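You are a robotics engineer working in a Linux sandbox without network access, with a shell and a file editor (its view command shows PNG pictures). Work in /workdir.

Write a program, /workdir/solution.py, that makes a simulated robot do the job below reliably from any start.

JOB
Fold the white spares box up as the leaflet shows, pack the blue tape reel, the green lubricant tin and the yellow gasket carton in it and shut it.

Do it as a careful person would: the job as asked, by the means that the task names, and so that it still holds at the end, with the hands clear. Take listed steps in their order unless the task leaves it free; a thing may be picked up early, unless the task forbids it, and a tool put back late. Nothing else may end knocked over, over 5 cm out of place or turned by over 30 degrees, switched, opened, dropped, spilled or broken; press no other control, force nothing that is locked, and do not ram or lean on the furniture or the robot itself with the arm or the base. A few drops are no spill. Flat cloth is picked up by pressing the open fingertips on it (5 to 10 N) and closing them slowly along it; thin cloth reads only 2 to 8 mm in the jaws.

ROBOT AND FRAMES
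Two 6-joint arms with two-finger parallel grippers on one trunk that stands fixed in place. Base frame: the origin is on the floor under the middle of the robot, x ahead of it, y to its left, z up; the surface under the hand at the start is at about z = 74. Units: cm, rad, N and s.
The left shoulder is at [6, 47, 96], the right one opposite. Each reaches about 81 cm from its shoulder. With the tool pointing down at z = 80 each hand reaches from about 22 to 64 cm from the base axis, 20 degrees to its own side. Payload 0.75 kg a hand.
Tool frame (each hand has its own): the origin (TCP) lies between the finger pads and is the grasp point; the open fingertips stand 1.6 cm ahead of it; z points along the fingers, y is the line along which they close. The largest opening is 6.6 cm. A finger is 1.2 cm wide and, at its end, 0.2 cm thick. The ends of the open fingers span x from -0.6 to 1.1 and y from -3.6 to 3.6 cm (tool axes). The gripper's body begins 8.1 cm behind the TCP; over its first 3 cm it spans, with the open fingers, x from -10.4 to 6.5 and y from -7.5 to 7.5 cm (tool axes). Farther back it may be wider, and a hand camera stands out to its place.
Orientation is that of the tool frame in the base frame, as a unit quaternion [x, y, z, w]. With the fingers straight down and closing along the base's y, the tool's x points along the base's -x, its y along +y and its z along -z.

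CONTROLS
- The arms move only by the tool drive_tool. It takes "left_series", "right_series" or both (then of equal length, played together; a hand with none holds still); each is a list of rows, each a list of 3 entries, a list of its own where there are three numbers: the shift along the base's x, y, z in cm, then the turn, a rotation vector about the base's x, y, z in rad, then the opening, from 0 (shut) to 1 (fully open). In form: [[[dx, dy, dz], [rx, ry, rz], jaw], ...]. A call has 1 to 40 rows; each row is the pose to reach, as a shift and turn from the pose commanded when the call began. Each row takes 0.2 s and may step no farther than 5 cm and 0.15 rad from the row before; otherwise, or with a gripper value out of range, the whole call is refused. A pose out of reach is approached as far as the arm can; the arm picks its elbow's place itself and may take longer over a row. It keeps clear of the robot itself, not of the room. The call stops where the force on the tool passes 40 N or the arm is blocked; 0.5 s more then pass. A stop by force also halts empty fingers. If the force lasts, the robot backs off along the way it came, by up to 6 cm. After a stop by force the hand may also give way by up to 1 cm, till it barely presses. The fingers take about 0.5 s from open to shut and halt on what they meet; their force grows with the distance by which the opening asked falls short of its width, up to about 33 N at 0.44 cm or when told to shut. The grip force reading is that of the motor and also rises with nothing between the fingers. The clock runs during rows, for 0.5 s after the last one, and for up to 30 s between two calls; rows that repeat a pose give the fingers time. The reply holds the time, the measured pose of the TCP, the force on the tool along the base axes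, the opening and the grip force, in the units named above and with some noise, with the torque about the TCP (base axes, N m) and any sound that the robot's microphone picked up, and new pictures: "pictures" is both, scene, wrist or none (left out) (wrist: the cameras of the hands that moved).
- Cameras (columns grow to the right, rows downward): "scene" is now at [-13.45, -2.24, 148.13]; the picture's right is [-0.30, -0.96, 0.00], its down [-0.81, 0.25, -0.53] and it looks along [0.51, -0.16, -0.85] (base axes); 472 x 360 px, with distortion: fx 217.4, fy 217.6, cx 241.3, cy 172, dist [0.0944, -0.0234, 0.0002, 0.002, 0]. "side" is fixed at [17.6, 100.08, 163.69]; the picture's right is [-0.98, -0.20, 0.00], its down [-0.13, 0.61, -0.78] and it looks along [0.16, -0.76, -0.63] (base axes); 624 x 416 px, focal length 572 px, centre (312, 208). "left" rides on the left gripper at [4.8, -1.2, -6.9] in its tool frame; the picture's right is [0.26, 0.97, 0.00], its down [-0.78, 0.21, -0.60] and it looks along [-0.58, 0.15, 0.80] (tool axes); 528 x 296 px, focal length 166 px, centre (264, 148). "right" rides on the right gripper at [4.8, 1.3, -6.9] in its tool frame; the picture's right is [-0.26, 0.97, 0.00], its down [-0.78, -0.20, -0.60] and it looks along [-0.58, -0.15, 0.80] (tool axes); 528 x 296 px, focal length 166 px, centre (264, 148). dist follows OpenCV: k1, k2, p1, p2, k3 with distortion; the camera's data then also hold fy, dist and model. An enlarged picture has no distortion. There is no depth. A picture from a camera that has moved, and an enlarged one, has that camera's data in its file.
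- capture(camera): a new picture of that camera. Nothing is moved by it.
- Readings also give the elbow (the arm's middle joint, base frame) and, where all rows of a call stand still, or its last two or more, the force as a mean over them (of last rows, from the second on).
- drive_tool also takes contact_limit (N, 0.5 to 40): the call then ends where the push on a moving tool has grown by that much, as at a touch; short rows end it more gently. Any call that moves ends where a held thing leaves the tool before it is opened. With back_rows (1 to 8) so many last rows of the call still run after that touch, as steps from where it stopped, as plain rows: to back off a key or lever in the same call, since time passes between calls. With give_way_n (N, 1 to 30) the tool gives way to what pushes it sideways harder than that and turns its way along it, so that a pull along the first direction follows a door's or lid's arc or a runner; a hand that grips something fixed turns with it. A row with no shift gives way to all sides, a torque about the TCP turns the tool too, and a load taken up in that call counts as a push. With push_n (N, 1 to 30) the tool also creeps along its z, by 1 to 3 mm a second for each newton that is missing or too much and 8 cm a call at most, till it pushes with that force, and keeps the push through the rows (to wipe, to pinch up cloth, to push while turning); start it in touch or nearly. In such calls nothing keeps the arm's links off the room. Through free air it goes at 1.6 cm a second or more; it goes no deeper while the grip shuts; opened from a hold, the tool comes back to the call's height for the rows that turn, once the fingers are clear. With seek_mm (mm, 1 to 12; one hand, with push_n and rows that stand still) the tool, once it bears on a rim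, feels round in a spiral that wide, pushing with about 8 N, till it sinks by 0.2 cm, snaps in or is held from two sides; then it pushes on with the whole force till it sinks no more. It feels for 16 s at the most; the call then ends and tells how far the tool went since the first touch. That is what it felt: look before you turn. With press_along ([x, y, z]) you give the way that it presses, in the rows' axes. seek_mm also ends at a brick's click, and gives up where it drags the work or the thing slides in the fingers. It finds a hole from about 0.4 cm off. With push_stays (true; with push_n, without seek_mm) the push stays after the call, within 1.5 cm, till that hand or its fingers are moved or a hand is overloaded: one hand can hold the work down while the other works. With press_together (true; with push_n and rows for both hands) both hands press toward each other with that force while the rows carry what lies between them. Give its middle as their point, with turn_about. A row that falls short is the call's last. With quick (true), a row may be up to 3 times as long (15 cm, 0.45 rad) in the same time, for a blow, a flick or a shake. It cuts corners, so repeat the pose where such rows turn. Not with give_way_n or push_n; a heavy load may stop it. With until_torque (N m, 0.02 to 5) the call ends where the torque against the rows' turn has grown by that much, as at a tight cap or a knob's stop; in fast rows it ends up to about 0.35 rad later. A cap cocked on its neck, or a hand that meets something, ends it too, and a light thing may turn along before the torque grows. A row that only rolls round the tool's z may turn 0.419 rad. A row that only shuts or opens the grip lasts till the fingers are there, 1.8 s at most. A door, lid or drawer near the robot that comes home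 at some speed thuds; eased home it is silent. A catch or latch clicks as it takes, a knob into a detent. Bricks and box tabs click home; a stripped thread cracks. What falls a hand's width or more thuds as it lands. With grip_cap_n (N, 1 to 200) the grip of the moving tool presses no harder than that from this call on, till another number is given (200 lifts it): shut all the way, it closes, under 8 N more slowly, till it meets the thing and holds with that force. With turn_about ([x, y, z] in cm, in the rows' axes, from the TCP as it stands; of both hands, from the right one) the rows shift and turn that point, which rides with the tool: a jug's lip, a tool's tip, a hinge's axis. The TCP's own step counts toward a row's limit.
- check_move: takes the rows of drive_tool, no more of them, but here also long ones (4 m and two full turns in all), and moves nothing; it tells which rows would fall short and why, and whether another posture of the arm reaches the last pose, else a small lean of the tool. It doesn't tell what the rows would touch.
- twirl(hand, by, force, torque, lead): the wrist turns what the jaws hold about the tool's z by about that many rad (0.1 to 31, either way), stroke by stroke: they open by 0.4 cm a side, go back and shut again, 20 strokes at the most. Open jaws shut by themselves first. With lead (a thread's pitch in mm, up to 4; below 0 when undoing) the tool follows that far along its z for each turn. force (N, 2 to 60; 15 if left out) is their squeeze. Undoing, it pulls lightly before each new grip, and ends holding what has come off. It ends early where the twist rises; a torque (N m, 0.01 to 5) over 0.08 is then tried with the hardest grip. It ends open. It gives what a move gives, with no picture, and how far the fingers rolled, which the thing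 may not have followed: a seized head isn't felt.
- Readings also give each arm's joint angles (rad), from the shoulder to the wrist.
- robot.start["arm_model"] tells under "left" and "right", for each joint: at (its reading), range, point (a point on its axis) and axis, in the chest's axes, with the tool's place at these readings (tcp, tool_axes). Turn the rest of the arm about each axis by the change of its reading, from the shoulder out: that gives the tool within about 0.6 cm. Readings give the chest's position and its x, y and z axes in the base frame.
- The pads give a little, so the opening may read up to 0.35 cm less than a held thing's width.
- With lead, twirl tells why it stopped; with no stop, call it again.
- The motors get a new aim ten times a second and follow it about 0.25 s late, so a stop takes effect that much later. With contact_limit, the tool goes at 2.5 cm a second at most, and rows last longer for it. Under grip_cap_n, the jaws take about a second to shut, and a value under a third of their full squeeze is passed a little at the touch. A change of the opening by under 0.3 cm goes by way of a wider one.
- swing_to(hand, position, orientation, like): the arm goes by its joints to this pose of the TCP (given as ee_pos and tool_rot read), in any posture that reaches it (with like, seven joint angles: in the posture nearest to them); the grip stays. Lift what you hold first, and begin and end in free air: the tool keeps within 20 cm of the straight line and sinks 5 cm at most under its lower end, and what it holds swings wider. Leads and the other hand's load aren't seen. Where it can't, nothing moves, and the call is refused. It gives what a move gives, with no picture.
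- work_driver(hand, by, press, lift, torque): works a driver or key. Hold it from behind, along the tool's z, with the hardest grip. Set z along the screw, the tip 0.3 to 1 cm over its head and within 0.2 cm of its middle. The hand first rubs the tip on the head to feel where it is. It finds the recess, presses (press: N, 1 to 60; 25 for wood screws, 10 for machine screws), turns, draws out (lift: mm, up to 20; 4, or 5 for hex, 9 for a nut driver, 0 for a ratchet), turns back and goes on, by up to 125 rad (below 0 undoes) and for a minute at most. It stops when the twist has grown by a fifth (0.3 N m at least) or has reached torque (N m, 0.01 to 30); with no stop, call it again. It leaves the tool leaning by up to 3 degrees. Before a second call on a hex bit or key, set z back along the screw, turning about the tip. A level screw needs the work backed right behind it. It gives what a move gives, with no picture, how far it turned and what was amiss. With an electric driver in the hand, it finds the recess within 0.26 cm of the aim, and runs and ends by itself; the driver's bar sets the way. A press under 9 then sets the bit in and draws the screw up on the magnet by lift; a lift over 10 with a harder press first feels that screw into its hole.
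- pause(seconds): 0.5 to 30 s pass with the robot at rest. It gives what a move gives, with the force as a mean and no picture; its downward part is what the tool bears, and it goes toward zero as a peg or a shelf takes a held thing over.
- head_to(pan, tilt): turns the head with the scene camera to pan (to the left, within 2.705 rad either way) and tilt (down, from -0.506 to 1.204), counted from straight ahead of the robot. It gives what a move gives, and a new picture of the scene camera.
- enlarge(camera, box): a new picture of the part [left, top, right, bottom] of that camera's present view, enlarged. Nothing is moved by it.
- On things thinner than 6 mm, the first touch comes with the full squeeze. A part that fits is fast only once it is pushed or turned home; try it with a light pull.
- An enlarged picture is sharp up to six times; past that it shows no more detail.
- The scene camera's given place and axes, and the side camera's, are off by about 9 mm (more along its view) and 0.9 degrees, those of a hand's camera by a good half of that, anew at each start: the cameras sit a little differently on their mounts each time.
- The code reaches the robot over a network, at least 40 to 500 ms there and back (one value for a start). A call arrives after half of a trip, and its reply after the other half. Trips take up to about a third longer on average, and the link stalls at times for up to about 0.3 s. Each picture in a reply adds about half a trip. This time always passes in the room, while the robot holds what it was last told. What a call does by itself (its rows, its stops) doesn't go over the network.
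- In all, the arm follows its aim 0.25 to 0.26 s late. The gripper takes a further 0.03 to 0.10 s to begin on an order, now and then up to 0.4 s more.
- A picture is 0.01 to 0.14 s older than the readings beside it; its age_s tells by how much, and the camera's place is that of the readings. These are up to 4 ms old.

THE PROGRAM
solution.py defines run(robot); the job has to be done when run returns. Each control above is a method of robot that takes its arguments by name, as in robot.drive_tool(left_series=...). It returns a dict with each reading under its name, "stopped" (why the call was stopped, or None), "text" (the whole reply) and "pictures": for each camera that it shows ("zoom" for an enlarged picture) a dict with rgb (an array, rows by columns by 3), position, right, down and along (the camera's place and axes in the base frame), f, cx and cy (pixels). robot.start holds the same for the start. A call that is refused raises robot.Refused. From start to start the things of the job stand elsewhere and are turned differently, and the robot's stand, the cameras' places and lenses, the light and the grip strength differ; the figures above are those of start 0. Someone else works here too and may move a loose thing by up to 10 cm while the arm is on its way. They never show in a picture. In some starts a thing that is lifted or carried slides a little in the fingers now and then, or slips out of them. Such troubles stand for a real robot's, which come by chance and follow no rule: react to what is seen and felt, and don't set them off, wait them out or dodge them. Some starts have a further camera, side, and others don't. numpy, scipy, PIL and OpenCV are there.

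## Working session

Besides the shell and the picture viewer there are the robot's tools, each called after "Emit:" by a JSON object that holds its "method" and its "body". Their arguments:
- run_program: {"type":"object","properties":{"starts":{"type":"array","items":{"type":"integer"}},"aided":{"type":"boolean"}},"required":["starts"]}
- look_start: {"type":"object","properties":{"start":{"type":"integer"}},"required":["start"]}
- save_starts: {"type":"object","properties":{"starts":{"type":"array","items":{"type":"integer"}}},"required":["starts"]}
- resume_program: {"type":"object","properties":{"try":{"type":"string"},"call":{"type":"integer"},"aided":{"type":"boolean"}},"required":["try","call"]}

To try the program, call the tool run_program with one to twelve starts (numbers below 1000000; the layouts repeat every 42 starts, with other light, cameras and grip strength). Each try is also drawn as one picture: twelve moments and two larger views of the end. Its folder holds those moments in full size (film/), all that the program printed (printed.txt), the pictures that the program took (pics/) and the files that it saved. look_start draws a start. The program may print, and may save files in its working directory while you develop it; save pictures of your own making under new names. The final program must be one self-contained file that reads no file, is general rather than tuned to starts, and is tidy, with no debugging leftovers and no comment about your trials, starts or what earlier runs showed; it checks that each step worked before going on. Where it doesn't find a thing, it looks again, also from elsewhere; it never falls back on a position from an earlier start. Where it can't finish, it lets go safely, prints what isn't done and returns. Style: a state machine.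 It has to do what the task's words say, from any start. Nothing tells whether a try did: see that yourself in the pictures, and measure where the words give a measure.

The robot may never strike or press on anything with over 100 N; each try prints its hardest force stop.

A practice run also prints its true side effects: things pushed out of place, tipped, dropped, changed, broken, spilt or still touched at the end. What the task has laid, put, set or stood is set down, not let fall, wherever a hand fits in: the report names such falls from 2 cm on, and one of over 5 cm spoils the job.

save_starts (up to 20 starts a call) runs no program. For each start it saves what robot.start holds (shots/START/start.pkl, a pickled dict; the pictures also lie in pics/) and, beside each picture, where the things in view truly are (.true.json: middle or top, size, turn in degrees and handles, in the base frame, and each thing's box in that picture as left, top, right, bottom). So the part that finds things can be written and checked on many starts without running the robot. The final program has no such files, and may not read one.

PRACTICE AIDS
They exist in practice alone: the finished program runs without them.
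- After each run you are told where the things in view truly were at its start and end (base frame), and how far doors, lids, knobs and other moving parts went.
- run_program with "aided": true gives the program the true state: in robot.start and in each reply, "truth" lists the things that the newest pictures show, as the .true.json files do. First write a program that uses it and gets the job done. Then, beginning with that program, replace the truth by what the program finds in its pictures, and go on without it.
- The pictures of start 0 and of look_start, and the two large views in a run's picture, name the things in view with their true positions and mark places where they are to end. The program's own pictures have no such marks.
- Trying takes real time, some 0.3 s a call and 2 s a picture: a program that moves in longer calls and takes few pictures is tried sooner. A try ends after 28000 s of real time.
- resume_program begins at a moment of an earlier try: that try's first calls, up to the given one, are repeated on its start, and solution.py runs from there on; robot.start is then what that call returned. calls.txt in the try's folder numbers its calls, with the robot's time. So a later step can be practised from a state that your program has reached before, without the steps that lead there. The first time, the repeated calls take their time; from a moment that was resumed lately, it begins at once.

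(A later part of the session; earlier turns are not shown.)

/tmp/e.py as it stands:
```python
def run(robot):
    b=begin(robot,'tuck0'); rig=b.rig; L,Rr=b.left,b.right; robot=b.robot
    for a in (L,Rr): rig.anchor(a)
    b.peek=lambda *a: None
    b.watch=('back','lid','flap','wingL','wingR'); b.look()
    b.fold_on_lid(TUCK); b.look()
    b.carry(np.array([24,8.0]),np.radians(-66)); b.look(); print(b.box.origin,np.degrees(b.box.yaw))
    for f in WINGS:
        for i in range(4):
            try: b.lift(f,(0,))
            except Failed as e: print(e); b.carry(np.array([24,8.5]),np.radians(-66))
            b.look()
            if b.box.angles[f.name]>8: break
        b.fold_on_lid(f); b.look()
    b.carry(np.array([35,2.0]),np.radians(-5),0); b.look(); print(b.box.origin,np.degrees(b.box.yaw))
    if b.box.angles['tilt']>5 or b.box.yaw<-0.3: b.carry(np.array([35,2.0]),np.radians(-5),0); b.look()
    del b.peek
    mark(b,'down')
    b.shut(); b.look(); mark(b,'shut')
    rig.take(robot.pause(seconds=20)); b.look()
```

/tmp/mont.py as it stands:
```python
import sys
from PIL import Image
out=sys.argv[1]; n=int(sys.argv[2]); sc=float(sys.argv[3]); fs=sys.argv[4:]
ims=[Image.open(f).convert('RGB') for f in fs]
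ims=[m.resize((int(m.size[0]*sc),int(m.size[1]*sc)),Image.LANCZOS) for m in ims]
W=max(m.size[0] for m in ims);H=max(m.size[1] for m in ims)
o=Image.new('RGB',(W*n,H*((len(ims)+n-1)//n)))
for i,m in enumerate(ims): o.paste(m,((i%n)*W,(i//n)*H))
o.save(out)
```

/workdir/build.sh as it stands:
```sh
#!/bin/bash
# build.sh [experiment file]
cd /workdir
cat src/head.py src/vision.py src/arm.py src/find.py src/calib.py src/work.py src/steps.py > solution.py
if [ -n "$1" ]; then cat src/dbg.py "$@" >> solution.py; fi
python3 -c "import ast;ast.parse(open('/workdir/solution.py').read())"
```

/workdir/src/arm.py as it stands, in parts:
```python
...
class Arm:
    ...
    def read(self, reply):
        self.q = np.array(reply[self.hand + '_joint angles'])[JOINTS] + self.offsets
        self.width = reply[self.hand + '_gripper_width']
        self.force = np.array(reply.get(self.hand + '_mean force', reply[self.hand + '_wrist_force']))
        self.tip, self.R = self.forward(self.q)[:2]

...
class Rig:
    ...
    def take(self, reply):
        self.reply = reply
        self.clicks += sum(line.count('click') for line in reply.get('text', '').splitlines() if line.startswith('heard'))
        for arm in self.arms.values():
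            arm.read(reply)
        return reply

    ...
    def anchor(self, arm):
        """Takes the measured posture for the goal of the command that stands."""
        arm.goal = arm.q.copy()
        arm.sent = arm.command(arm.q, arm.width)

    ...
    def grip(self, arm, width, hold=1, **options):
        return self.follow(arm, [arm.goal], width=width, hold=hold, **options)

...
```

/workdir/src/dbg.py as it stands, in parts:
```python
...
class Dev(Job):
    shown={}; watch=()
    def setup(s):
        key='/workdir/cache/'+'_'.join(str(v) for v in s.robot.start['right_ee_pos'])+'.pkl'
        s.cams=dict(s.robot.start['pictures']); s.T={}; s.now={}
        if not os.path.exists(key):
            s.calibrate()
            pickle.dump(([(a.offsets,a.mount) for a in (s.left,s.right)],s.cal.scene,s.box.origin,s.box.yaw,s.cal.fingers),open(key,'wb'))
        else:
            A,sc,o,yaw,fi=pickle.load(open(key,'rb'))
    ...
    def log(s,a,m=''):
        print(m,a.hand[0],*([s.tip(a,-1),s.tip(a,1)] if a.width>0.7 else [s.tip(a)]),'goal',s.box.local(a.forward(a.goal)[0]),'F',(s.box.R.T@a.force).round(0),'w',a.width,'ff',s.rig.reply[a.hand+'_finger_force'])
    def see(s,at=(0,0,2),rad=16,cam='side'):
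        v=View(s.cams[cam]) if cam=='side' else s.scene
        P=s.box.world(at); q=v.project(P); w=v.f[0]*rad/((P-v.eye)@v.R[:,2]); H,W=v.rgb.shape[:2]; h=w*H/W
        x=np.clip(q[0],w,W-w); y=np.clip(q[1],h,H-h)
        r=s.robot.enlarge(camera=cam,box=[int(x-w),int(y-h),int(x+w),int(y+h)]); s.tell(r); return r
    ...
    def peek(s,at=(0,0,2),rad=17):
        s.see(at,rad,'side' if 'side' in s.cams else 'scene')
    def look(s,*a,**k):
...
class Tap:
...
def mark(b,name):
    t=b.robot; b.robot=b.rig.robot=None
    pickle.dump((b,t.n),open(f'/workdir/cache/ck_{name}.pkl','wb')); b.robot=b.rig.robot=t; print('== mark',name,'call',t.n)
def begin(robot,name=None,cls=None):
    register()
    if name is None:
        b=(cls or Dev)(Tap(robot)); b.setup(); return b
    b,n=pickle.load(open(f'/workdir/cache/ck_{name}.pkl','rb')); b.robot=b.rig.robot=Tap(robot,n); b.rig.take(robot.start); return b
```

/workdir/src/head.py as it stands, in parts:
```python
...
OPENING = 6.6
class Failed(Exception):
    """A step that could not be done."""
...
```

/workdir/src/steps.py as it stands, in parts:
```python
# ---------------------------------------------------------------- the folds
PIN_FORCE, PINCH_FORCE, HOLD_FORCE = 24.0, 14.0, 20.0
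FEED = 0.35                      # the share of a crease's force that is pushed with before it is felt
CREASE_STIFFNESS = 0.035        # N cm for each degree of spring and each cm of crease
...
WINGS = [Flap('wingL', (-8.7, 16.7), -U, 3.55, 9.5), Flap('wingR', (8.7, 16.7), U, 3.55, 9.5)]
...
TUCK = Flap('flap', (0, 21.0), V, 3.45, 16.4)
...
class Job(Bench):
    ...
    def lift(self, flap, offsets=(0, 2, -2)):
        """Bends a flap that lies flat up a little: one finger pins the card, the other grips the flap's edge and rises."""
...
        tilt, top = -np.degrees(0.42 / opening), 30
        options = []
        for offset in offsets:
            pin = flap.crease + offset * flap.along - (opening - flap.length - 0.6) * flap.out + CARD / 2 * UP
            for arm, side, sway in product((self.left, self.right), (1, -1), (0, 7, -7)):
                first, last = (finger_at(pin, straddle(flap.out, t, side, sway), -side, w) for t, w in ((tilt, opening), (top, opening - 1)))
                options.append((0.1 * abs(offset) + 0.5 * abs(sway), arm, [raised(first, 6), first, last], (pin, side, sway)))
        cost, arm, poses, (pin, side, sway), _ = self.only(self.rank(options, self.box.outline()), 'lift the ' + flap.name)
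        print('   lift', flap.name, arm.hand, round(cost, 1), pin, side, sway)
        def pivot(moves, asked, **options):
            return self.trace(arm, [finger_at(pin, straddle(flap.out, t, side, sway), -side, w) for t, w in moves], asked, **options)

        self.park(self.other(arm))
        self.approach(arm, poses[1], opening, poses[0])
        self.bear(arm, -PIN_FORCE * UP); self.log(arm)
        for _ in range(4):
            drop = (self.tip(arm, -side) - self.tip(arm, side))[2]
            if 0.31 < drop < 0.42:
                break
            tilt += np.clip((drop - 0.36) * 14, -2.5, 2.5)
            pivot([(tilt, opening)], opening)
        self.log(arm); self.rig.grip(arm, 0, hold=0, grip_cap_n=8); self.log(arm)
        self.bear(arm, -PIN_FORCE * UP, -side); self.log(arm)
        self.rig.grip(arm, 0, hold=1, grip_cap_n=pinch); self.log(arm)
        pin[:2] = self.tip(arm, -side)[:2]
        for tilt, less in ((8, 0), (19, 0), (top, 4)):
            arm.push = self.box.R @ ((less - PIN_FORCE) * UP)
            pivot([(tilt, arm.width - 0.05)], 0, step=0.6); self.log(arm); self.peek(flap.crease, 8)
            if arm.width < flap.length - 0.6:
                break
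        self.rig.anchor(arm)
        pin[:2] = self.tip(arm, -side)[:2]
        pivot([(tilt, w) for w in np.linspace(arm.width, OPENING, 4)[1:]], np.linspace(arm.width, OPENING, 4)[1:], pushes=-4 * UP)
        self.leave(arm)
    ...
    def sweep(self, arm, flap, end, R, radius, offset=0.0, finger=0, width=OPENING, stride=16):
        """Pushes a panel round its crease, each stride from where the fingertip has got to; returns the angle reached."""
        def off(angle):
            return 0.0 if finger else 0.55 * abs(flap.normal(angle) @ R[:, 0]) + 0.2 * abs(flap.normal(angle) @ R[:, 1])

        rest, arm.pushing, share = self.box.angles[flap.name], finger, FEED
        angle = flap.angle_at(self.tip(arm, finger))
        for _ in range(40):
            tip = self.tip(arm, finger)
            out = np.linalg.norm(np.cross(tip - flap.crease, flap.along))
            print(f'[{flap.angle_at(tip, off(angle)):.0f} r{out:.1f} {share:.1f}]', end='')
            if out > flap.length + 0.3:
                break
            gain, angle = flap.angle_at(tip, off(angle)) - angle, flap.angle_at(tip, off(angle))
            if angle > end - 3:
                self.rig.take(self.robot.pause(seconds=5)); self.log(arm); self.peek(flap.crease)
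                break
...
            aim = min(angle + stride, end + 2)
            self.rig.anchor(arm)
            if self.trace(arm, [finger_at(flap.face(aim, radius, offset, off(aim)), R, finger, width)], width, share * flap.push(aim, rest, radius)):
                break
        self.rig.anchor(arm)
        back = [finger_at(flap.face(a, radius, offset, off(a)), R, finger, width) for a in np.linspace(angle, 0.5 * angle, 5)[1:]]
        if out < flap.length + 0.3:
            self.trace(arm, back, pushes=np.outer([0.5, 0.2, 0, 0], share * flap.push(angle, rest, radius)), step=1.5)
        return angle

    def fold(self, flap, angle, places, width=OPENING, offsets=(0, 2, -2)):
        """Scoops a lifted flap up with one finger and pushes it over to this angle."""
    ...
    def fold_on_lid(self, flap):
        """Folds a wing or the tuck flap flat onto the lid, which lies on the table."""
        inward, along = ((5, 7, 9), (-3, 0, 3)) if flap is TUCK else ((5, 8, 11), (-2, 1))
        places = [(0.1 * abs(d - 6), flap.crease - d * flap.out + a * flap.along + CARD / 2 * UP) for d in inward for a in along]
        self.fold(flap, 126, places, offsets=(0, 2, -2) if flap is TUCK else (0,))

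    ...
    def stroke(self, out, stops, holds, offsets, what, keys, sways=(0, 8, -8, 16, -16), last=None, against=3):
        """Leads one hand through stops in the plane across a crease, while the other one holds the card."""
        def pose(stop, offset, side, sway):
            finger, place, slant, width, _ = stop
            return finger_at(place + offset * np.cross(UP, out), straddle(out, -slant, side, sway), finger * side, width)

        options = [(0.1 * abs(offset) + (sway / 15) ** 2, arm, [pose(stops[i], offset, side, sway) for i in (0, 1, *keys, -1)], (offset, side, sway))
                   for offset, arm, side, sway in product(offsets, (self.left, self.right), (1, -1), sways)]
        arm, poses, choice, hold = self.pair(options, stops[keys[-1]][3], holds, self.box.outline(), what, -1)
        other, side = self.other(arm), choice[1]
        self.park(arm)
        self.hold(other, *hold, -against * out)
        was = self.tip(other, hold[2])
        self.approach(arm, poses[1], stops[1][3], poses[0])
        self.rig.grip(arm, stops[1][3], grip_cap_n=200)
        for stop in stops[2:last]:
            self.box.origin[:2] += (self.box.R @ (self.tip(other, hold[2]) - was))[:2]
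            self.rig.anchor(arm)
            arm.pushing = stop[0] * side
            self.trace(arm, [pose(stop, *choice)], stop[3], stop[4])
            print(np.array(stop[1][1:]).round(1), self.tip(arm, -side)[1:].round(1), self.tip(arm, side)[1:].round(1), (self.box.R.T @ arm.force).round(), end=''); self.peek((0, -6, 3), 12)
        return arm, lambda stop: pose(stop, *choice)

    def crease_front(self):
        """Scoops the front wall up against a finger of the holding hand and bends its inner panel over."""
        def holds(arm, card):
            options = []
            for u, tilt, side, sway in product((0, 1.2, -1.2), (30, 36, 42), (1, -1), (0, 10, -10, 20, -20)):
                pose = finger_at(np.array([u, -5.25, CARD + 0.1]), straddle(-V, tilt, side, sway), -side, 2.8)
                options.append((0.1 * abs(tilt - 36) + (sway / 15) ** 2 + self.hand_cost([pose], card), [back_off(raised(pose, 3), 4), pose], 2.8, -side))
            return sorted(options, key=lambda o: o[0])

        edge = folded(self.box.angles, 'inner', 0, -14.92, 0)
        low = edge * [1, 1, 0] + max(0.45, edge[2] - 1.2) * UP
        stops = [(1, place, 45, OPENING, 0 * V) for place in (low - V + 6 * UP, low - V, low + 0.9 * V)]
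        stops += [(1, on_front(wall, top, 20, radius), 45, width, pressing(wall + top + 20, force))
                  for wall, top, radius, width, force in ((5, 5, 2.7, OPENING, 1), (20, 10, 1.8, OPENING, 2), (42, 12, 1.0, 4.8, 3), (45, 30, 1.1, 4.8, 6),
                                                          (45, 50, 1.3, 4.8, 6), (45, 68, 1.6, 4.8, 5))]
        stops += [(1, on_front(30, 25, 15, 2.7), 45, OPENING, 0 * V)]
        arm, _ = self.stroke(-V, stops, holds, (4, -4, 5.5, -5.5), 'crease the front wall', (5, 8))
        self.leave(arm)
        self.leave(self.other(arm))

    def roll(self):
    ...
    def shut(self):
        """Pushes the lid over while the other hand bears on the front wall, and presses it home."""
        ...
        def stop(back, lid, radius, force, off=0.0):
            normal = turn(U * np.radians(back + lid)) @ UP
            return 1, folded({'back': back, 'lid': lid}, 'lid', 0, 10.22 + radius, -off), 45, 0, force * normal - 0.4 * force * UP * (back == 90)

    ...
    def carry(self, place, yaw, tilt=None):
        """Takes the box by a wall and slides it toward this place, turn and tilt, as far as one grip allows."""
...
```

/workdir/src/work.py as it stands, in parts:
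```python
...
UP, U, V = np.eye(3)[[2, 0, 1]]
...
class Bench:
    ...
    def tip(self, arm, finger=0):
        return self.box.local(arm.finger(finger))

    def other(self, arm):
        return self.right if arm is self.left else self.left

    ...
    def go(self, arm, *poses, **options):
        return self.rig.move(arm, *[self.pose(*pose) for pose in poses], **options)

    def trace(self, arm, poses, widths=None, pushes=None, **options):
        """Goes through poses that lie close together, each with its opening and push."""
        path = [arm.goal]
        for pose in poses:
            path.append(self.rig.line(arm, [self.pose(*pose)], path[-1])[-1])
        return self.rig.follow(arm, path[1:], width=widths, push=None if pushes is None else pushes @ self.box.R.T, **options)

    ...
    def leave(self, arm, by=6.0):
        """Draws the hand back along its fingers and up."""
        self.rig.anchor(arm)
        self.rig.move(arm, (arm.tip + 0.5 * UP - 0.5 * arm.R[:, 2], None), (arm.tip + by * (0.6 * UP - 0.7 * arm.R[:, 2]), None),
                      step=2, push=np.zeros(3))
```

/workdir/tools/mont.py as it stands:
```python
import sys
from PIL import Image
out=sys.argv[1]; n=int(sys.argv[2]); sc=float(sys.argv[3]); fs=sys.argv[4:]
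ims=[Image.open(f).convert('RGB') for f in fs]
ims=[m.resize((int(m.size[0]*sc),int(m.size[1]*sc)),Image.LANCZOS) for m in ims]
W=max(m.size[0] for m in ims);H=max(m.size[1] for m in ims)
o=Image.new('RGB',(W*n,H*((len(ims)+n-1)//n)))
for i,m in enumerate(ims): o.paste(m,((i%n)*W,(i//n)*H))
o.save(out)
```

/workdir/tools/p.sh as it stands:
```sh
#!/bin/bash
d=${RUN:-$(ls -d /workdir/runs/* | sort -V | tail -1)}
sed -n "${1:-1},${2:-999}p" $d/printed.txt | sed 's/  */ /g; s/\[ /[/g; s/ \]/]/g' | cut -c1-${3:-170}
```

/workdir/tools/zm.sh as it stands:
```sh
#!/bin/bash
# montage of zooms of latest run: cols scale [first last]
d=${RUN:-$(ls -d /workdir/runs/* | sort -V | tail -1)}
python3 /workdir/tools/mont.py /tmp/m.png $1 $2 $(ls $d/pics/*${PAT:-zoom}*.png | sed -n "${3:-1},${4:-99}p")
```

```bash
cd /workdir; tools/p.sh 1 75 150 | grep -v "^ [lr] \["; N=$(ls runs/072_start31/pics/*zoom*.png | wc -l); tools/zm.sh 3 0.7 $((N-12)) $((N-7))
```

```text
 see ([28.2, 0.3, 77.9], -47.0, 39) sideR 90 sideL 89 earBR 88 earBL 89 top 81 back 40.3 lid -1.4 wingR 0.7 flap 9.3
 pair fold the flap left [1.8 0.5 1.2 3.3] [2 1 0] hold [3. 14. 0.43] [-0.46 0.26 -0.85] 5.0
[34 r2.9 0.3][48 r2.6 0.3][64 r2.5 0.3][104 r2.3 0.3][105 r2.2 0.1][134 r2.7 0.2] l [-2.2 14.32 6.83] [-2.17 18.93 2.11] goal [-2. 17.58 4.56] F [-1. 
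 see ([28.2, -0.1, 78.0], -47.0, 40) front 89 back 40.1 wingR 0.8 flap 80.4
 carry the box left 0.2 [0. -5.58 2.] [0. 0. -1.] (array([24., 8.]), np.float64(-1.1519173063162575), np.float64(40.1))
 see ([25.2, 8.7, 78.0], -67.0, 40) back 40.3 wingR 0.8 flap 80.3
[24.27 7.96 74.07] -67.63229962370319
 lift wingL left 0.2 [-6.8 16.7 0.28] 1 0
 travel via 3 2.4 1.5
 see ([25.2, 9.5, 78.1], -66.0, 42) back 42.3 wingL 1.3 flap 80.3
 lift wingL left 0.2 [-6.8 16.7 0.28] 1 0
 see ([25.2, 9.4, 78.1], -66.0, 42) back 42.3 wingL 19.1 flap 80.2
 pair fold the wingL left [5. 1.4 3.6 4.2] [0 1 0] hold [2.3 15.7 0.43] [-0.46 0.27 -0.85] 5.0
[38 r2.6 0.3][50 r2.5 0.3][63 r2.4 0.3][83 r2.5 0.3][102 r2.7 0.2][119 r2.6 0.1][129 r2.7 0.1] l [-2.42 16.69 6.88] [-7.03 16.68 2.22] goal [-4.97 16.
 see ([25.1, 9.2, 78.2], -66.0, 44) back 43.7 wingR 0.8 wingL 70.8 flap 80.2
 lift wingR left 1.0 [6.8 16.7 0.28] -1 0
 see ([25.4, 8.3, 78.1], -66.0, 42) back 42.2 wingR 5.2 wingL 70.7 flap 80.1
 lift wingR left 1.1 [6.8 16.7 0.28] -1 0
 see ([25.0, 9.6, 78.3], -66.0, 45) back 45.3 wingR 16.2 wingL 70.6 flap 80.1
 pair fold the wingR right [3.2 2.2 0.6 2.4] [0 -1 -15] hold [-2.3 14.7 0.43] [0.07 0.16 -0.98] 5.0
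[31 r3.2 0.3][39 r2.8 0.3][48 r2.7 0.4][86 r2.5 0.4][111 r2.6 0.1][131 r2.7 0.1] r [6.9 16.57 2.33] [2.34 17.75 6.97] goal [5.08 17.3 4.52] F [7. -10.
 see ([25.0, 9.6, 78.4], -66.0, 46) back 45.6 wingR 79.6 wingL 70.5 flap 80.0
 carry the box left 3.6 [0. -5.58 2.] [0. 0. -1.] (array([32.19, 3.67]), np.float64(-0.3554268351285448), np.float64(0.0))
 travel via 3 3.3 1.5
 see ([31.8, 3.8, 74.1], -19.0, 0) inner 98 back 42.8 wingR 79.5 wingL 70.5
[32.17 3.59 74.07] -19.344329272121147
 carry the box right 0.0 [0. -5.58 2.] [0. 0. -1.] (array([35., 2.]), np.float64(-0.08726646259971643), np.float64(0.0))
 see ([34.6, 2.2, 74.1], -5.0, 0) back 41.8 wingR 79.5 wingL 70.5
== mark down call 590
 pair shut the lid left [2.3 1.9 0.4 4.9] [0 1 0] hold [0. -5.25 4.85] [0. 0.42 -0.91] 0
[12.6 11.7] [12.5 11.8] [12.5 11.7] [0. 0. -5.] see ([34.5, 2.2, 74.2], -5.0, 1) earFL 90 back 60.1 lid 1.9 wingR 79.5 wingL 70.5 flap 80.0
[8.8 13.1] [8.7 13.2] [8.8 13.2] [-3. 3. 1.] see ([34.5, 2.2, 74.2], -5.0, 1) back 75.2 lid 3.6 wingR 79.5 wingL 70.5 flap 80.0
[5.6 13.4] [5.5 13.4] [5.6 13.3] [-3. 3. 1.] see ([34.5, 2.2, 74.3], -5.0, 2) back 87.4 lid 5.2 wingR 79.5 wingL 70.5 flap 80.0
[4.3 12.8] [3.9 13.] [4. 12.9] [-3. 5. 3.] see ([34.5, 2.2, 74.2], -5.0, 1) back 90.6 lid 12.8 wingR 79.5 wingL 70.5 flap 80.0
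[3. 11.9] [3.1 11.9] [3.1 11.9] [-3. 6. 3.] see ([34.5, 2.2, 74.2], -5.0, 0) top 83 inner 96 back 90.6 lid 21.1 wingR 79.5 wingL 70.5 flap 80.0
[1.7 10.7] [1.9 10.6] [1.9 10.6] [-3. 4. 4.] see ([34.5, 2.2, 74.2], -5.0, 0) back 90.6 lid 33.8 wingR 79.5 wingL 70.5 flap 80.0
[0.3 9.4] [0.5 9.8] [0.6 9.8] [-9. 12. 14.] see ([34.5, 2.2, 74.3], -5.0, 2) earBR 99 earBL 97 back 91.0 lid 44.0 wingR 75.6 wingL 70.5 flap 80.0
 STOP 614 stopped in row 2 (left hand): the force on the tool passed its limit at 40 N (the readings are from after the 
[-0.5 8.3] [-0. 10.] [-0. 10.] [3. 1. 0.] see ([34.9, 1.8, 74.5], -6.0, 3) earBR 106 earBL 107 back 91.3 lid 43.1 wingR 74.9 wingL 70.5 flap 80.0
[-1. 7.3] [-0.8 9.5] [-0.8 9.5] [-9. 18. 26.] see ([35.7, -0.2, 74.1], -6.0, 0) back 91.4 lid 43.8 wingR 73.5 wingL 70.5 flap 85.8
 STOP 618 stopped in row 4 (left hand): the force on the tool passed its limit at 40 N (the readings are from after the 
[-1.4 6.1] [-1.3 9.5] [-1.3 9.5] [4. -3. 0.] see ([36.3, -1.6, 74.1], -6.0, 0) earBR 96 back 90.8 lid 43.4 wingR 73.4 wingL 70.5 flap 106.5
 STOP 621 stopped in row 6 (left hand): the force on the tool passed its limit at 40 N (the readings are from after the 
```

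View /tmp/m.png

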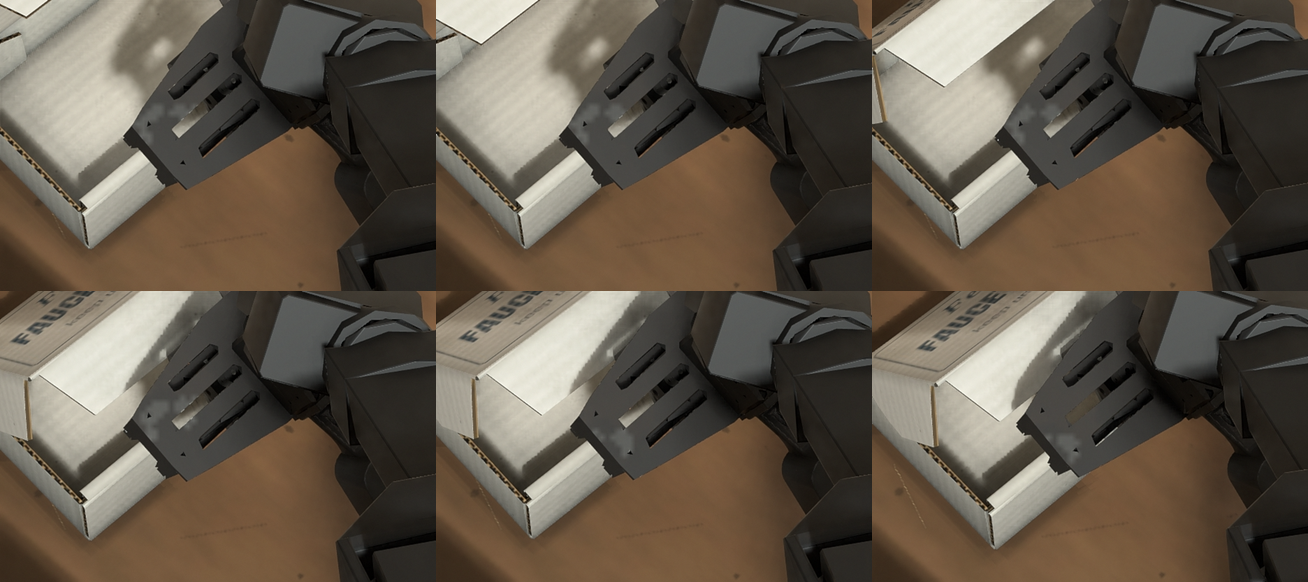

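```bash
cd /workdir; python3 - <<'E'
s=open('src/steps.py').read()
s=s.replace("self.fold(flap, 126, places","self.fold(flap, 141 if flap is TUCK else 160, places")
s=s.replace("FEED = 0.35 ","FEED = 0.22 ")
s=s.replace("share = np.clip(share + 0.012 * (0.7 * stride - gain), 0.1, 1.6) if _ else share\n            aim = min(angle + stride, end + 2)","share = np.clip(share + 0.006 * (0.8 * (aim - angle + gain) - gain), 0.1, 1.6) if _ else share\n            aim = angle + np.clip(0.6 * (end - angle), 5, stride)")
s=s.replace("""            self.trace(arm, [pose(stop, *choice)], stop[3], stop[4])
""","""            if self.trace(arm, [pose(stop, *choice)], stop[3], stop[4]):
                raise Failed(f'it took too much force to {what}')
""")
s=s.replace("""        self.leave(self.other(arm))
        for place in stops[12:]:""","""        other = self.other(arm)
        self.rig.anchor(other)
        self.go(other, (self.tip(other) + 0.4 * UP - 0.3 * V, None), (self.tip(other) + 2 * UP - 4 * V, None), push=np.zeros(3))
        self.leave(other)
        for place in stops[12:]:""")
open('src/steps.py','w').write(s)
E
sed -i "s/    b.fold_on_lid(TUCK); b.look()/    b.fold_on_lid(TUCK); b.look(); mark(b,'tuck')/" /tmp/e.py
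./build.sh /tmp/e.py
```

```text
(no output)
```

Emit:
{"method": "resume_program", "body": {"try": "069_start31", "call": 417, "aided": true}}

```text
start 31: the program crashed; ended at 915 s after 27 calls; force stops 0; side effects: none; picture: runs/073_start31/film.png
truly, at the start (base frame, cm): white spares box middle [33.6, -0.5, 74.1], turned -74.0 degrees; blue tape reel middle [49.9, -18.2, 74.8], turned -95.0 degrees; white spares box inside top [33.7, -0.5, 74.3], turned -74.0 degrees; green lubricant tin middle [34.8, -20.5, 74.9], turned -124.0 degrees; yellow gasket carton middle [58.3, -18.8, 74.9], turned 120.0 degrees; black diffuser middle [36.1, -34.2, 75.2], turned -90.0 degrees; black diffuser middle [27.3, -34.2, 75.2], turned -90.0 degrees; black diffuser middle [44.9, -34.2, 75.2], turned -90.0 degrees; white spares box back wall middle [41.3, 1.8, 74.1], turned to -0.0 degrees (shut 90.0, open 0.0); white spares box left side middle [30.4, 10.3, 74.1], turned to 0.0 degrees (shut 90.0, open 0.0); white spares box left back ear middle [38.1, 12.6, 74.1], turned to 0.0 degrees (shut 90.0, open 0.0); cream impeller middle [36.1, -43.0, 75.0], turned -73.0 degrees; white spares box front wall middle [25.8, -2.8, 74.1], turned to -0.0 degrees (shut 90.0, open 0.0); white spares box left front ear middle [22.4, 8.0, 74.1], turned to -0.0 degrees (shut 90.0, open 0.0); white spares box wall top middle [23.4, -3.5, 74.1], turned to -0.0 degrees (shut 90.0, open 0.0); cream impeller middle [27.3, -43.0, 75.0], turned -90.0 degrees
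truly, at the end (base frame, cm): white spares box middle [28.1, -0.2, 78.0], turned -47.0 degrees; blue tape reel middle [49.9, -18.2, 74.8], turned -95.0 degrees; green lubricant tin middle [34.8, -20.5, 74.9], turned -124.0 degrees; yellow gasket carton middle [58.3, -18.8, 74.9], turned 120.0 degrees; white spares box right back ear middle [36.8, -1.2, 75.9], turned to 88.1 degrees (shut 90.0, open 0.0); white spares box lid middle [38.5, 9.5, 74.2], turned to -0.0 degrees (shut 90.0, open 0.0); white spares box right lid wing middle [45.7, 2.2, 74.2], turned to 0.7 degrees (shut 90.0, open 0.0); white spares box back wall middle [33.0, 4.4, 74.1], turned to 40.1 degrees (shut 90.0, open 0.0); white spares box lid flap middle [42.5, 13.3, 75.9], turned to 86.8 degrees (shut 90.0, open 0.0); white spares box right side middle [35.4, -5.9, 79.6], turned to 90.3 degrees (shut 90.0, open 0.0); white spares box wall top middle [27.0, -1.2, 84.9], turned to 81.3 degrees (shut 90.0, open 0.0); white spares box left back ear middle [27.6, 8.6, 76.0], turned to 89.2 degrees (shut 90.0, open 0.0); white spares box inner wall middle [26.3, -1.9, 83.1], turned to 97.6 degrees (shut 90.0, open 0.0); white spares box front wall middle [25.8, -2.4, 83.4], turned to 89.4 degrees (shut 90.0, open 0.0); white spares box left lid wing middle [31.7, 17.2, 74.2], turned to 0.4 degrees (shut 90.0, open 0.0); white spares box left side middle [22.8, 7.5, 79.6], turned to 88.8 degrees (shut 90.0, open 0.0)
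truly, parts that move: white spares box back wall turns from 90 (shut) to 0 (open) degrees: -0 at the start, -0 to 40.3 on the way, 40.1 at the end; white spares box left side turns from 90 (shut) to 0 (open) degrees: 0 at the start, 0 to 88.8 on the way, 88.8 at the end; white spares box left back ear turns from 90 (shut) to 0 (open) degrees: 0 at the start, 0 to 89.2 on the way, 89.2 at the end; white spares box front wall turns from 90 (shut) to 0 (open) degrees: -0 at the start, -0 to 89.4 on the way, 89.4 at the end; white spares box left front ear turns from 90 (shut) to 0 (open) degrees: -0 at the start, -0 to -0 on the way, -0 at the end; white spares box wall top turns from 90 (shut) to 0 (open) degrees: -0 at the start, -0 to 81.3 on the way, 81.3 at the end; white spares box lid flap turns from 90 (shut) to 0 (open) degrees: 9.3 at the start, 9.3 to 148.8 on the way, 86.8 at the end; white spares box lid turns from 90 (shut) to 0 (open) degrees: -1.4 at the start, -1.4 to 0.5 on the way, -0 at the end
   see ([28.2, 0.3, 77.9], -47.0, 39) sideR 90 sideL 89 earBR 88 earBL 89 top 81 back 40.3 lid -1.4 wingR 0.7 flap 9.3
   pair fold the flap left [1.9 0.5 1.2 3. ] [2 1 0] hold [ 3.   14.    0.43] [-0.46  0.26 -0.85] 5.0
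[28 r3.2 0.2][40 r2.8 0.2][52 r2.5 0.2][82 r2.3 0.2][103 r2.3 0.1][109 r2.4 0.1][134 r2.6 0.1][136 r2.7 0.1][148 r2.7 0.1] l [-2.02 14.1   6.32] [-1.95 18.71  1.65] goal [-2.   16.94  4.07] F [-7. -0.  6.] w 6.56 ff 0.0
   see ([28.1, -0.2, 78.0], -47.0, 40) front 89 back 40.1 wingR 0.7 flap 86.8
Traceback (most recent call last):
  File "solution.py", line 1478, in run
    b.fold_on_lid(TUCK); b.look(); mark(b,'tuck')
                                   ~~~~^^^^^^^^^^
  File "solution.py", line 1467, in mark
    pickle.dump((b,t.n),open(f'/workdir/cache/ck_{name}.pkl','wb')); b.robot=b.rig.robot=t; print('== mark',name,'call',t.n)
    ~~~~~~~~~~~^^^^^^^^^^^^^^^^^^^^^^^^^^^^^^^^^^^^^^^^^^^^^^^^^^^^
AttributeError: Can't get local object 'run.<locals>.<lambda>'
```

```bash
cd /workdir; python3 - <<'E'
s=open('src/dbg.py').read()
s=s.replace("        s.see(at,rad,'side' if","        if not s.quiet: s.see(at,rad,'side' if").replace("shown={}; watch=()","shown={}; watch=(); quiet=False")
s=s.replace("def begin(robot,name=None,cls=None):","def begin(robot,name=None,cls=None,call=None):").replace("Tap(robot,n); b.rig.take","Tap(robot,call or n); b.rig.take")
open('src/dbg.py','w').write(s)
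s=open('/tmp/e.py').read()
s=s.replace("b.peek=lambda *a: None","b.quiet=True").replace("del b.peek","b.quiet=False").replace("begin(robot,'tuck0')","begin(robot,'tuck0',call=444)").replace("    b.fold_on_lid(TUCK); b.look(); mark(b,'tuck')\n","")
open('/tmp/e.py','w').write(s)
E
tail -3 runs/073_start31/calls.txt | cut -c1-150; ./build.sh /tmp/e.py
```

```text
442 912.4 s drive_tool
443 914.7 s drive_tool
444 914.9 s enlarge
```

Emit:
{"method": "resume_program", "body": {"try": "073_start31", "call": 444, "aided": true}}

```text
start 31: the program crashed; ended at 1128 s after 118 calls; force stops 0; side effects: spares box is still touched; picture: runs/074_start31/film.png
truly, at the start (base frame, cm): white spares box middle [33.6, -0.5, 74.1], turned -74.0 degrees; blue tape reel middle [49.9, -18.2, 74.8], turned -95.0 degrees; white spares box inside top [33.7, -0.5, 74.3], turned -74.0 degrees; green lubricant tin middle [34.8, -20.5, 74.9], turned -124.0 degrees; yellow gasket carton middle [58.3, -18.8, 74.9], turned 120.0 degrees; black diffuser middle [36.1, -34.2, 75.2], turned -90.0 degrees; black diffuser middle [27.3, -34.2, 75.2], turned -90.0 degrees; black diffuser middle [44.9, -34.2, 75.2], turned -90.0 degrees; white spares box back wall middle [41.3, 1.8, 74.1], turned to -0.0 degrees (shut 90.0, open 0.0); white spares box left side middle [30.4, 10.3, 74.1], turned to 0.0 degrees (shut 90.0, open 0.0); white spares box left back ear middle [38.1, 12.6, 74.1], turned to 0.0 degrees (shut 90.0, open 0.0); cream impeller middle [36.1, -43.0, 75.0], turned -73.0 degrees; white spares box front wall middle [25.8, -2.8, 74.1], turned to -0.0 degrees (shut 90.0, open 0.0); white spares box left front ear middle [22.4, 8.0, 74.1], turned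 to -0.0 degrees (shut 90.0, open 0.0); white spares box wall top middle [23.4, -3.5, 74.1], turned to -0.0 degrees (shut 90.0, open 0.0); cream impeller middle [27.3, -43.0, 75.0], turned -90.0 degrees
truly, at the end (base frame, cm): white spares box middle [25.5, 10.9, 78.7], turned -59.0 degrees; blue tape reel middle [49.9, -18.2, 74.8], turned -95.0 degrees; white spares box inside top [25.7, 11.0, 78.6], turned -59.0 degrees; green lubricant tin middle [34.8, -20.5, 74.9], turned -124.0 degrees; yellow gasket carton middle [58.3, -18.8, 74.9], turned 120.0 degrees; white spares box right lid wing middle [42.6, 9.4, 74.7], turned to 18.9 degrees (shut 90.0, open 0.0); white spares box lid flap middle [41.7, 20.8, 75.9], turned to 86.4 degrees (shut 90.0, open 0.0); white spares box right back ear middle [33.5, 7.9, 75.7], turned to 87.3 degrees (shut 90.0, open 0.0); white spares box lid middle [37.1, 17.9, 74.1], turned to 0.0 degrees (shut 90.0, open 0.0); white spares box right side middle [31.7, 3.9, 80.1], turned to 90.2 degrees (shut 90.0, open 0.0); white spares box back wall middle [30.6, 14.0, 74.1], turned to 49.7 degrees (shut 90.0, open 0.0); white spares box wall top middle [25.3, 10.7, 85.8], turned to 81.4 degrees (shut 90.0, open 0.0); white spares box front wall middle [23.7, 9.7, 84.6], turned to 89.4 degrees (shut 90.0, open 0.0); white spares box left back ear middle [26.5, 19.4, 75.8], turned to 88.7 degrees (shut 90.0, open 0.0); white spares box left lid wing middle [31.9, 26.8, 74.2], turned to 0.7 degrees (shut 90.0, open 0.0); blue valve cap middle [45.0, 31.8, 75.7], turned -90.0 degrees
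truly, parts that move: white spares box back wall turns from 90 (shut) to 0 (open) degrees: -0 at the start, -0 to 50.3 on the way, 49.7 at the end; white spares box left side turns from 90 (shut) to 0 (open) degrees: 0 at the start, 0 to 88.8 on the way, 88.7 at the end; white spares box left back ear turns from 90 (shut) to 0 (open) degrees: 0 at the start, 0 to 89.2 on the way, 88.7 at the end; white spares box front wall turns from 90 (shut) to 0 (open) degrees: -0 at the start, -0 to 90.1 on the way, 89.4 at the end; white spares box left front ear turns from 90 (shut) to 0 (open) degrees: -0 at the start, -0 to -0 on the way, -0 at the end; white spares box wall top turns from 90 (shut) to 0 (open) degrees: -0 at the start, -0 to 81.5 on the way, 81.4 at the end; white spares box lid flap turns from 90 (shut) to 0 (open) degrees: 9.3 at the start, 9.3 to 148.8 on the way, 86.4 at the end; white spares box lid turns from 90 (shut) to 0 (open) degrees: -1.4 at the start, -1.4 to 0.5 on the way, 0 at the end
.02] [ 7.68 16.82  0.29] goal [ 9.81 16.7   0.07] F [ 4.  1. 24.] w 5.28 ff 6.3
 l [12.97 16.77  0.02] [ 7.67 16.78  0.29] goal [ 9.81 16.7   0.07] F [-2.  1. 26.] w 5.31 ff 5.8
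 l [12.9  16.74 -0.09] [ 7.67 16.74  0.18] goal [ 9.81 16.7   0.07] F [-2.  0. 26.] w 5.24 ff 8.6
 l [12.43 16.74  0.85] [ 7.65 16.74  0.21] goal [10.24 16.74  0.64] F [ 5.  1. 21.] w 4.82 ff 9.1
 l [10.11 16.73  0.95] [ 7.77 16.79  0.26] goal [ 9.93 16.74  1.06] F [-5. -2. 24.] w 2.44 ff 0.0
   see ([25.8, 9.8, 78.3], -59.0, 44) back 44.3 wingR 5.0 wingL 0.7 flap 86.5
   lift wingR left 1.6 [ 6.8  16.7   0.28] -1 0
 l [12.87 16.87 -0.02] [ 6.94 16.84  0.32] goal [ 9.81 16.7   0.07] F [-3.  1. 29.] w 5.94 ff 0.1
 l [12.87 16.87 -0.02] [ 6.94 16.84  0.32] goal [ 9.81 16.7   0.07] F [-3.  1. 29.] w 5.94 ff 0.1
 l [12.83 16.87  0.03] [ 7.46 16.84  0.3 ] goal [ 9.81 16.7   0.07] F [-1.  1. 25.] w 5.37 ff 6.2
 l [12.81 16.9  -0.08] [ 7.47 16.87  0.19] goal [ 9.81 16.7   0.07] F [-2.  2. 28.] w 5.34 ff 6.9
 l [12.84 16.9  -0.02] [ 7.47 16.88  0.24] goal [ 9.81 16.7   0.07] F [ 3.  3. 30.] w 5.38 ff 9.2
 l [12.4 16.8  0.9] [ 7.49 16.78  0.21] goal [10.11 16.88  0.65] F [ 3.  0. 21.] w 4.96 ff 8.6
 l [11.92 16.81  1.79] [ 7.38 16.85  0.28] goal [ 9.79 16.88  1.08] F [11.  2. 15.] w 4.79 ff 8.8
 l [10.61 16.71  1.9 ] [ 7.74 16.82  0.3 ] goal [ 9.52 16.88  1.47] F [ 9.  3. 11.] w 3.29 ff 6.7
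   see ([25.5, 10.9, 78.7], -59.0, 50) back 49.7 wingR 18.9 wingL 0.7 flap 86.4
Traceback (most recent call last):
  File "solution.py", line 1485, in run
    b.fold_on_lid(f); b.look()
    ~~~~~~~~~~~~~^^^
  File "solution.py", line 1149, in fold_on_lid
    self.fold(flap, 141 if flap is TUCK else 160, places, offsets=(0, 2, -2) if flap is TUCK else (0,))
    ~~~~~~~~~^^^^^^^^^^^^^^^^^^^^^^^^^^^^^^^^^^^^^^^^^^^^^^^^^^^^^^^^^^^^^^^^^^^^^^^^^^^^^^^^^^^^^^^^^^
  File "solution.py", line 1134, in fold
    arm, _, (offset, side, swing), hold = self.pair(options, width, self.holds_on(places), card, 'fold the ' + flap.name)
                                          ~~~~~~~~~^^^^^^^^^^^^^^^^^^^^^^^^^^^^^^^^^^^^^^^^^^^^^^^^^^^^^^^^^^^^^^^^^^^^^^
  File "solution.py", line 1064, in pair
    raise Failed(f'the two hands cannot reach to {what}')
sol.Failed: the two hands cannot reach to fold the wingR
```

```bash
cd /workdir; tools/p.sh 1 52 150
```

```text
 see ([28.1, -0.2, 78.0], -47.0, 40) sideR 90 sideL 89 earBR 88 earBL 89 front 89 top 81 back 40.1 wingR 0.7 flap 86.8
 carry the box left 0.2 [0. -5.58 2.] [0. 0. -1.] (array([24., 8.]), np.float64(-1.1519173063162575), np.float64(40.1))
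 l [-9.59 2.32 9.28] [-9.38 2.96 8.71] goal [-9.75 2.26 8.96] F [4. 4. 4.] w 0.88 ff 23.3
 see ([25.4, 8.8, 79.2], -67.0, 45) back 42.1 wingR 0.7 flap 86.8
[24.37 8. 74.07] -66.91655573754487
 lift wingL left 0.2 [-6.8 16.7 0.28] 1 0
 travel via 3 1.5 1.2
 l [-6.84 16.79 0.36] [-12.78 16.82 -0.04] goal [-9.83 16.7 0.07] F [4. 2. 27.] w 5.95 ff 0.0
 l [-6.84 16.79 0.36] [-12.78 16.82 -0.04] goal [-9.83 16.7 0.07] F [4. 2. 27.] w 5.95 ff 0.0
 l [-7.76 16.82 0.21] [-12.72 16.86 -0.07] goal [-9.83 16.7 0.07] F [0. 1. 31.] w 4.97 ff 6.3
 l [-7.82 16.83 0.2] [-12.78 16.87 -0.06] goal [-9.83 16.7 0.07] F [1. -1. 28.] w 4.97 ff 6.2
 l [-7.82 16.83 0.2] [-12.78 16.87 -0.06] goal [-9.83 16.7 0.07] F [1. -1. 27.] w 4.96 ff 9.0
 l [-8.32 16.8 0.28] [-10.61 16.81 0.55] goal [-10.25 16.83 0.62] F [5. 0. 16.] w 2.3 ff 2.6
 see ([25.2, 9.4, 78.2], -65.0, 44) back 43.8 flap 86.7
 lift wingL left 0.2 [-6.8 16.7 0.28] 1 0
 l [-6.88 16.68 0.3] [-12.84 16.8 -0.08] goal [-9.83 16.7 0.07] F [3. 3. 25.] w 5.98 ff 0.0
 l [-6.88 16.68 0.3] [-12.84 16.8 -0.08] goal [-9.83 16.7 0.07] F [3. 3. 25.] w 5.98 ff 0.0
 l [-7.65 16.67 0.17] [-12.84 16.8 -0.09] goal [-9.83 16.7 0.07] F [0. 2. 30.] w 5.2 ff 6.1
 l [-7.64 16.64 0.17] [-12.82 16.78 -0.09] goal [-9.83 16.7 0.07] F [3. 1. 27.] w 5.19 ff 6.5
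 l [-7.64 16.61 0.16] [-12.79 16.75 -0.08] goal [-9.83 16.7 0.07] F [1. 1. 27.] w 5.16 ff 8.7
 l [-8.12 16.55 0.2] [-10.94 16.56 0.55] goal [-10.17 16.61 0.64] F [5. 1. 14.] w 2.84 ff 3.5
 see ([25.3, 9.8, 78.4], -64.0, 45) back 45.4 wingL 1.1 flap 86.7
 lift wingL left 0.2 [-6.8 16.7 0.28] 1 0
 l [-7.06 16.72 0.28] [-12.99 16.8 -0.07] goal [-9.83 16.7 0.07] F [3. 1. 24.] w 5.94 ff 0.0
 l [-7.06 16.72 0.28] [-12.99 16.8 -0.07] goal [-9.83 16.7 0.07] F [3. 1. 24.] w 5.94 ff 0.0
 l [-7.63 16.74 0.2] [-13. 16.83 -0.07] goal [-9.83 16.7 0.07] F [1. 1. 27.] w 5.37 ff 6.3
 l [-7.6 16.7 0.19] [-13.01 16.81 -0.07] goal [-9.83 16.7 0.07] F [1. -1. 27.] w 5.41 ff 6.4
 l [-7.52 16.71 0.23] [-12.9 16.83 -0.04] goal [-9.83 16.7 0.07] F [2. 0. 26.] w 5.39 ff 8.6
 l [-8.56 16.67 0.22] [-10.66 16.68 0.49] goal [-10.16 16.71 0.65] F [7. 0. 14.] w 2.12 ff 3.2
 see ([25.5, 10.5, 78.4], -61.0, 46) back 46.2 wingL 0.8 flap 86.6
 lift wingL left 0.3 [-6.8 16.7 0.28] 1 0
 l [-6.91 16.7 0.34] [-12.85 16.8 -0.05] goal [-9.83 16.7 0.07] F [5. 2. 22.] w 5.95 ff 0.0
 l [-6.91 16.7 0.34] [-12.85 16.8 -0.05] goal [-9.83 16.7 0.07] F [5. 2. 22.] w 5.95 ff 0.0
 l [-7.81 16.76 0.21] [-12.84 16.84 -0.05] goal [-9.83 16.7 0.07] F [-1. 2. 29.] w 5.03 ff 6.4
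 l [-7.8 16.74 0.22] [-12.83 16.82 -0.05] goal [-9.83 16.7 0.07] F [1. 1. 25.] w 5.04 ff 6.4
 l [-7.85 16.74 0.21] [-12.84 16.84 -0.05] goal [-9.83 16.7 0.07] F [0. 1. 26.] w 4.99 ff 8.9
 l [-8.36 16.64 0.26] [-10.59 16.65 0.52] goal [-10.3 16.74 0.62] F [5. 0. 13.] w 2.24 ff 2.7
 see ([25.6, 10.7, 78.4], -60.0, 46) back 46.3 wingL 0.8 flap 86.6
 pair fold the wingL left [20.2 1.7 18.4 4.2] [0 1 -15] hold [2.3 15.7 0.43] [-0.54 0.39 -0.74] 5.0
[48 r2.5 0.2][71 r2.5 0.2][84 r2.4 0.2][99 r2.3 0.2][115 r2.4 0.1][130 r2.5 0.1][146 r2.4 0.1][157 r2.4 0.1][160 r2.4 0.1] l [-1.96 15.38 5.7] [-6.48 
 see ([25.5, 10.6, 78.6], -60.0, 48) back 48.2 wingR 0.8 wingL 0.7 flap 86.5
 lift wingR left 1.7 [6.8 16.7 0.28] -1 0
 l [12.96 16.79 -0.02] [7.03 16.8 0.36] goal [9.81 16.7 0.07] F [-6. -1. 26.] w 5.94 ff 0.1
 l [12.96 16.79 -0.02] [7.03 16.8 0.36] goal [9.81 16.7 0.07] F [-6. -1. 26.] w 5.94 ff 0.1
 l [12.95 16.8 0.02] [7.68 16.82 0.29] goal [9.81 16.7 0.07] F [4. 1. 24.] w 5.28 ff 6.3
 l [12.97 16.77 0.02] [7.67 16.78 0.29] goal [9.81 16.7 0.07] F [-2. 1. 26.] w 5.31 ff 5.8
 l [12.9 16.74 -0.09] [7.67 16.74 0.18] goal [9.81 16.7 0.07] F [-2. 0. 26.] w 5.24 ff 8.6
 l [12.43 16.74 0.85] [7.65 16.74 0.21] goal [10.24 16.74 0.64] F [5. 1. 21.] w 4.82 ff 9.1
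 l [10.11 16.73 0.95] [7.77 16.79 0.26] goal [9.93 16.74 1.06] F [-5. -2. 24.] w 2.44 ff 0.0
 see ([25.8, 9.8, 78.3], -59.0, 44) back 44.3 wingR 5.0 wingL 0.7 flap 86.5
 lift wingR left 1.6 [6.8 16.7 0.28] -1 0
 l [12.87 16.87 -0.02] [6.94 16.84 0.32] goal [9.81 16.7 0.07] F [-3. 1. 29.] w 5.94 ff 0.1
```

```bash
cd /workdir; python3 - <<'E'
s=open('src/steps.py').read()
s=s.replace("        opening, pinch = min(flap.length + 2.5, OPENING), np.clip(3.1 * flap.width / flap.length, 10, 15)\n","        opening = min(flap.length + 2.5, OPENING)\n")
old=s[s.index("        self.log(arm); self.rig.grip(arm, 0, hold=0, grip_cap_n=8)"):s.index("        for tilt, less in ((8, 0)")]
s=s.replace(old,'''        self.log(arm); self.rig.grip(arm, 0, hold=0, grip_cap_n=PINCH_FORCE); self.log(arm)
        pin[:2], arm.pushing = self.tip(arm, -side)[:2], -side
        pivot([(t, arm.width) for t in np.linspace(tilt, 0, 10)], 0); self.log(arm)
''')
s=s.replace("24.0, 14.0, 20.0","24.0, 15.0, 20.0")
s=s.replace("if 0.31 < drop < 0.42:","if 0.28 < drop < 0.39:").replace("(drop - 0.36) * 14","(drop - 0.33) * 14").replace("0.42 / opening","0.39 / opening")
open('src/steps.py','w').write(s)
E
cat > /tmp/e.py <<'E'
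def run(robot):
    b=begin(robot,'tuck0',call=444); rig=b.rig; L,Rr=b.left,b.right; robot=b.robot
    for a in (L,Rr): rig.anchor(a)
    b.quiet=True
    b.watch=('wingL','wingR'); b.look()
    def go(): b.carry(np.array([24,7.5]),np.radians(-69)); b.look()
    go()
    for f in WINGS:
        for i in range(8):
            a=b.box.angles[f.name]
            if a>85: break
            try: b.lift(f,(0,)) if a<8 else b.fold_on_lid(f)
            except Failed as e: print(e); go()
            b.look()
    for i in range(2):
        if b.box.angles['tilt']>5 or b.box.yaw<-0.4: b.carry(np.array([35,2.0]),np.radians(-5),0); b.look()
    b.quiet=False; b.watch=('back','lid','flap')
    mark(b,'down')
    b.shut(); b.look(); mark(b,'shut')
    rig.take(robot.pause(seconds=20)); b.look()
E
./build.sh /tmp/e.py
```

```text
(no output)
```

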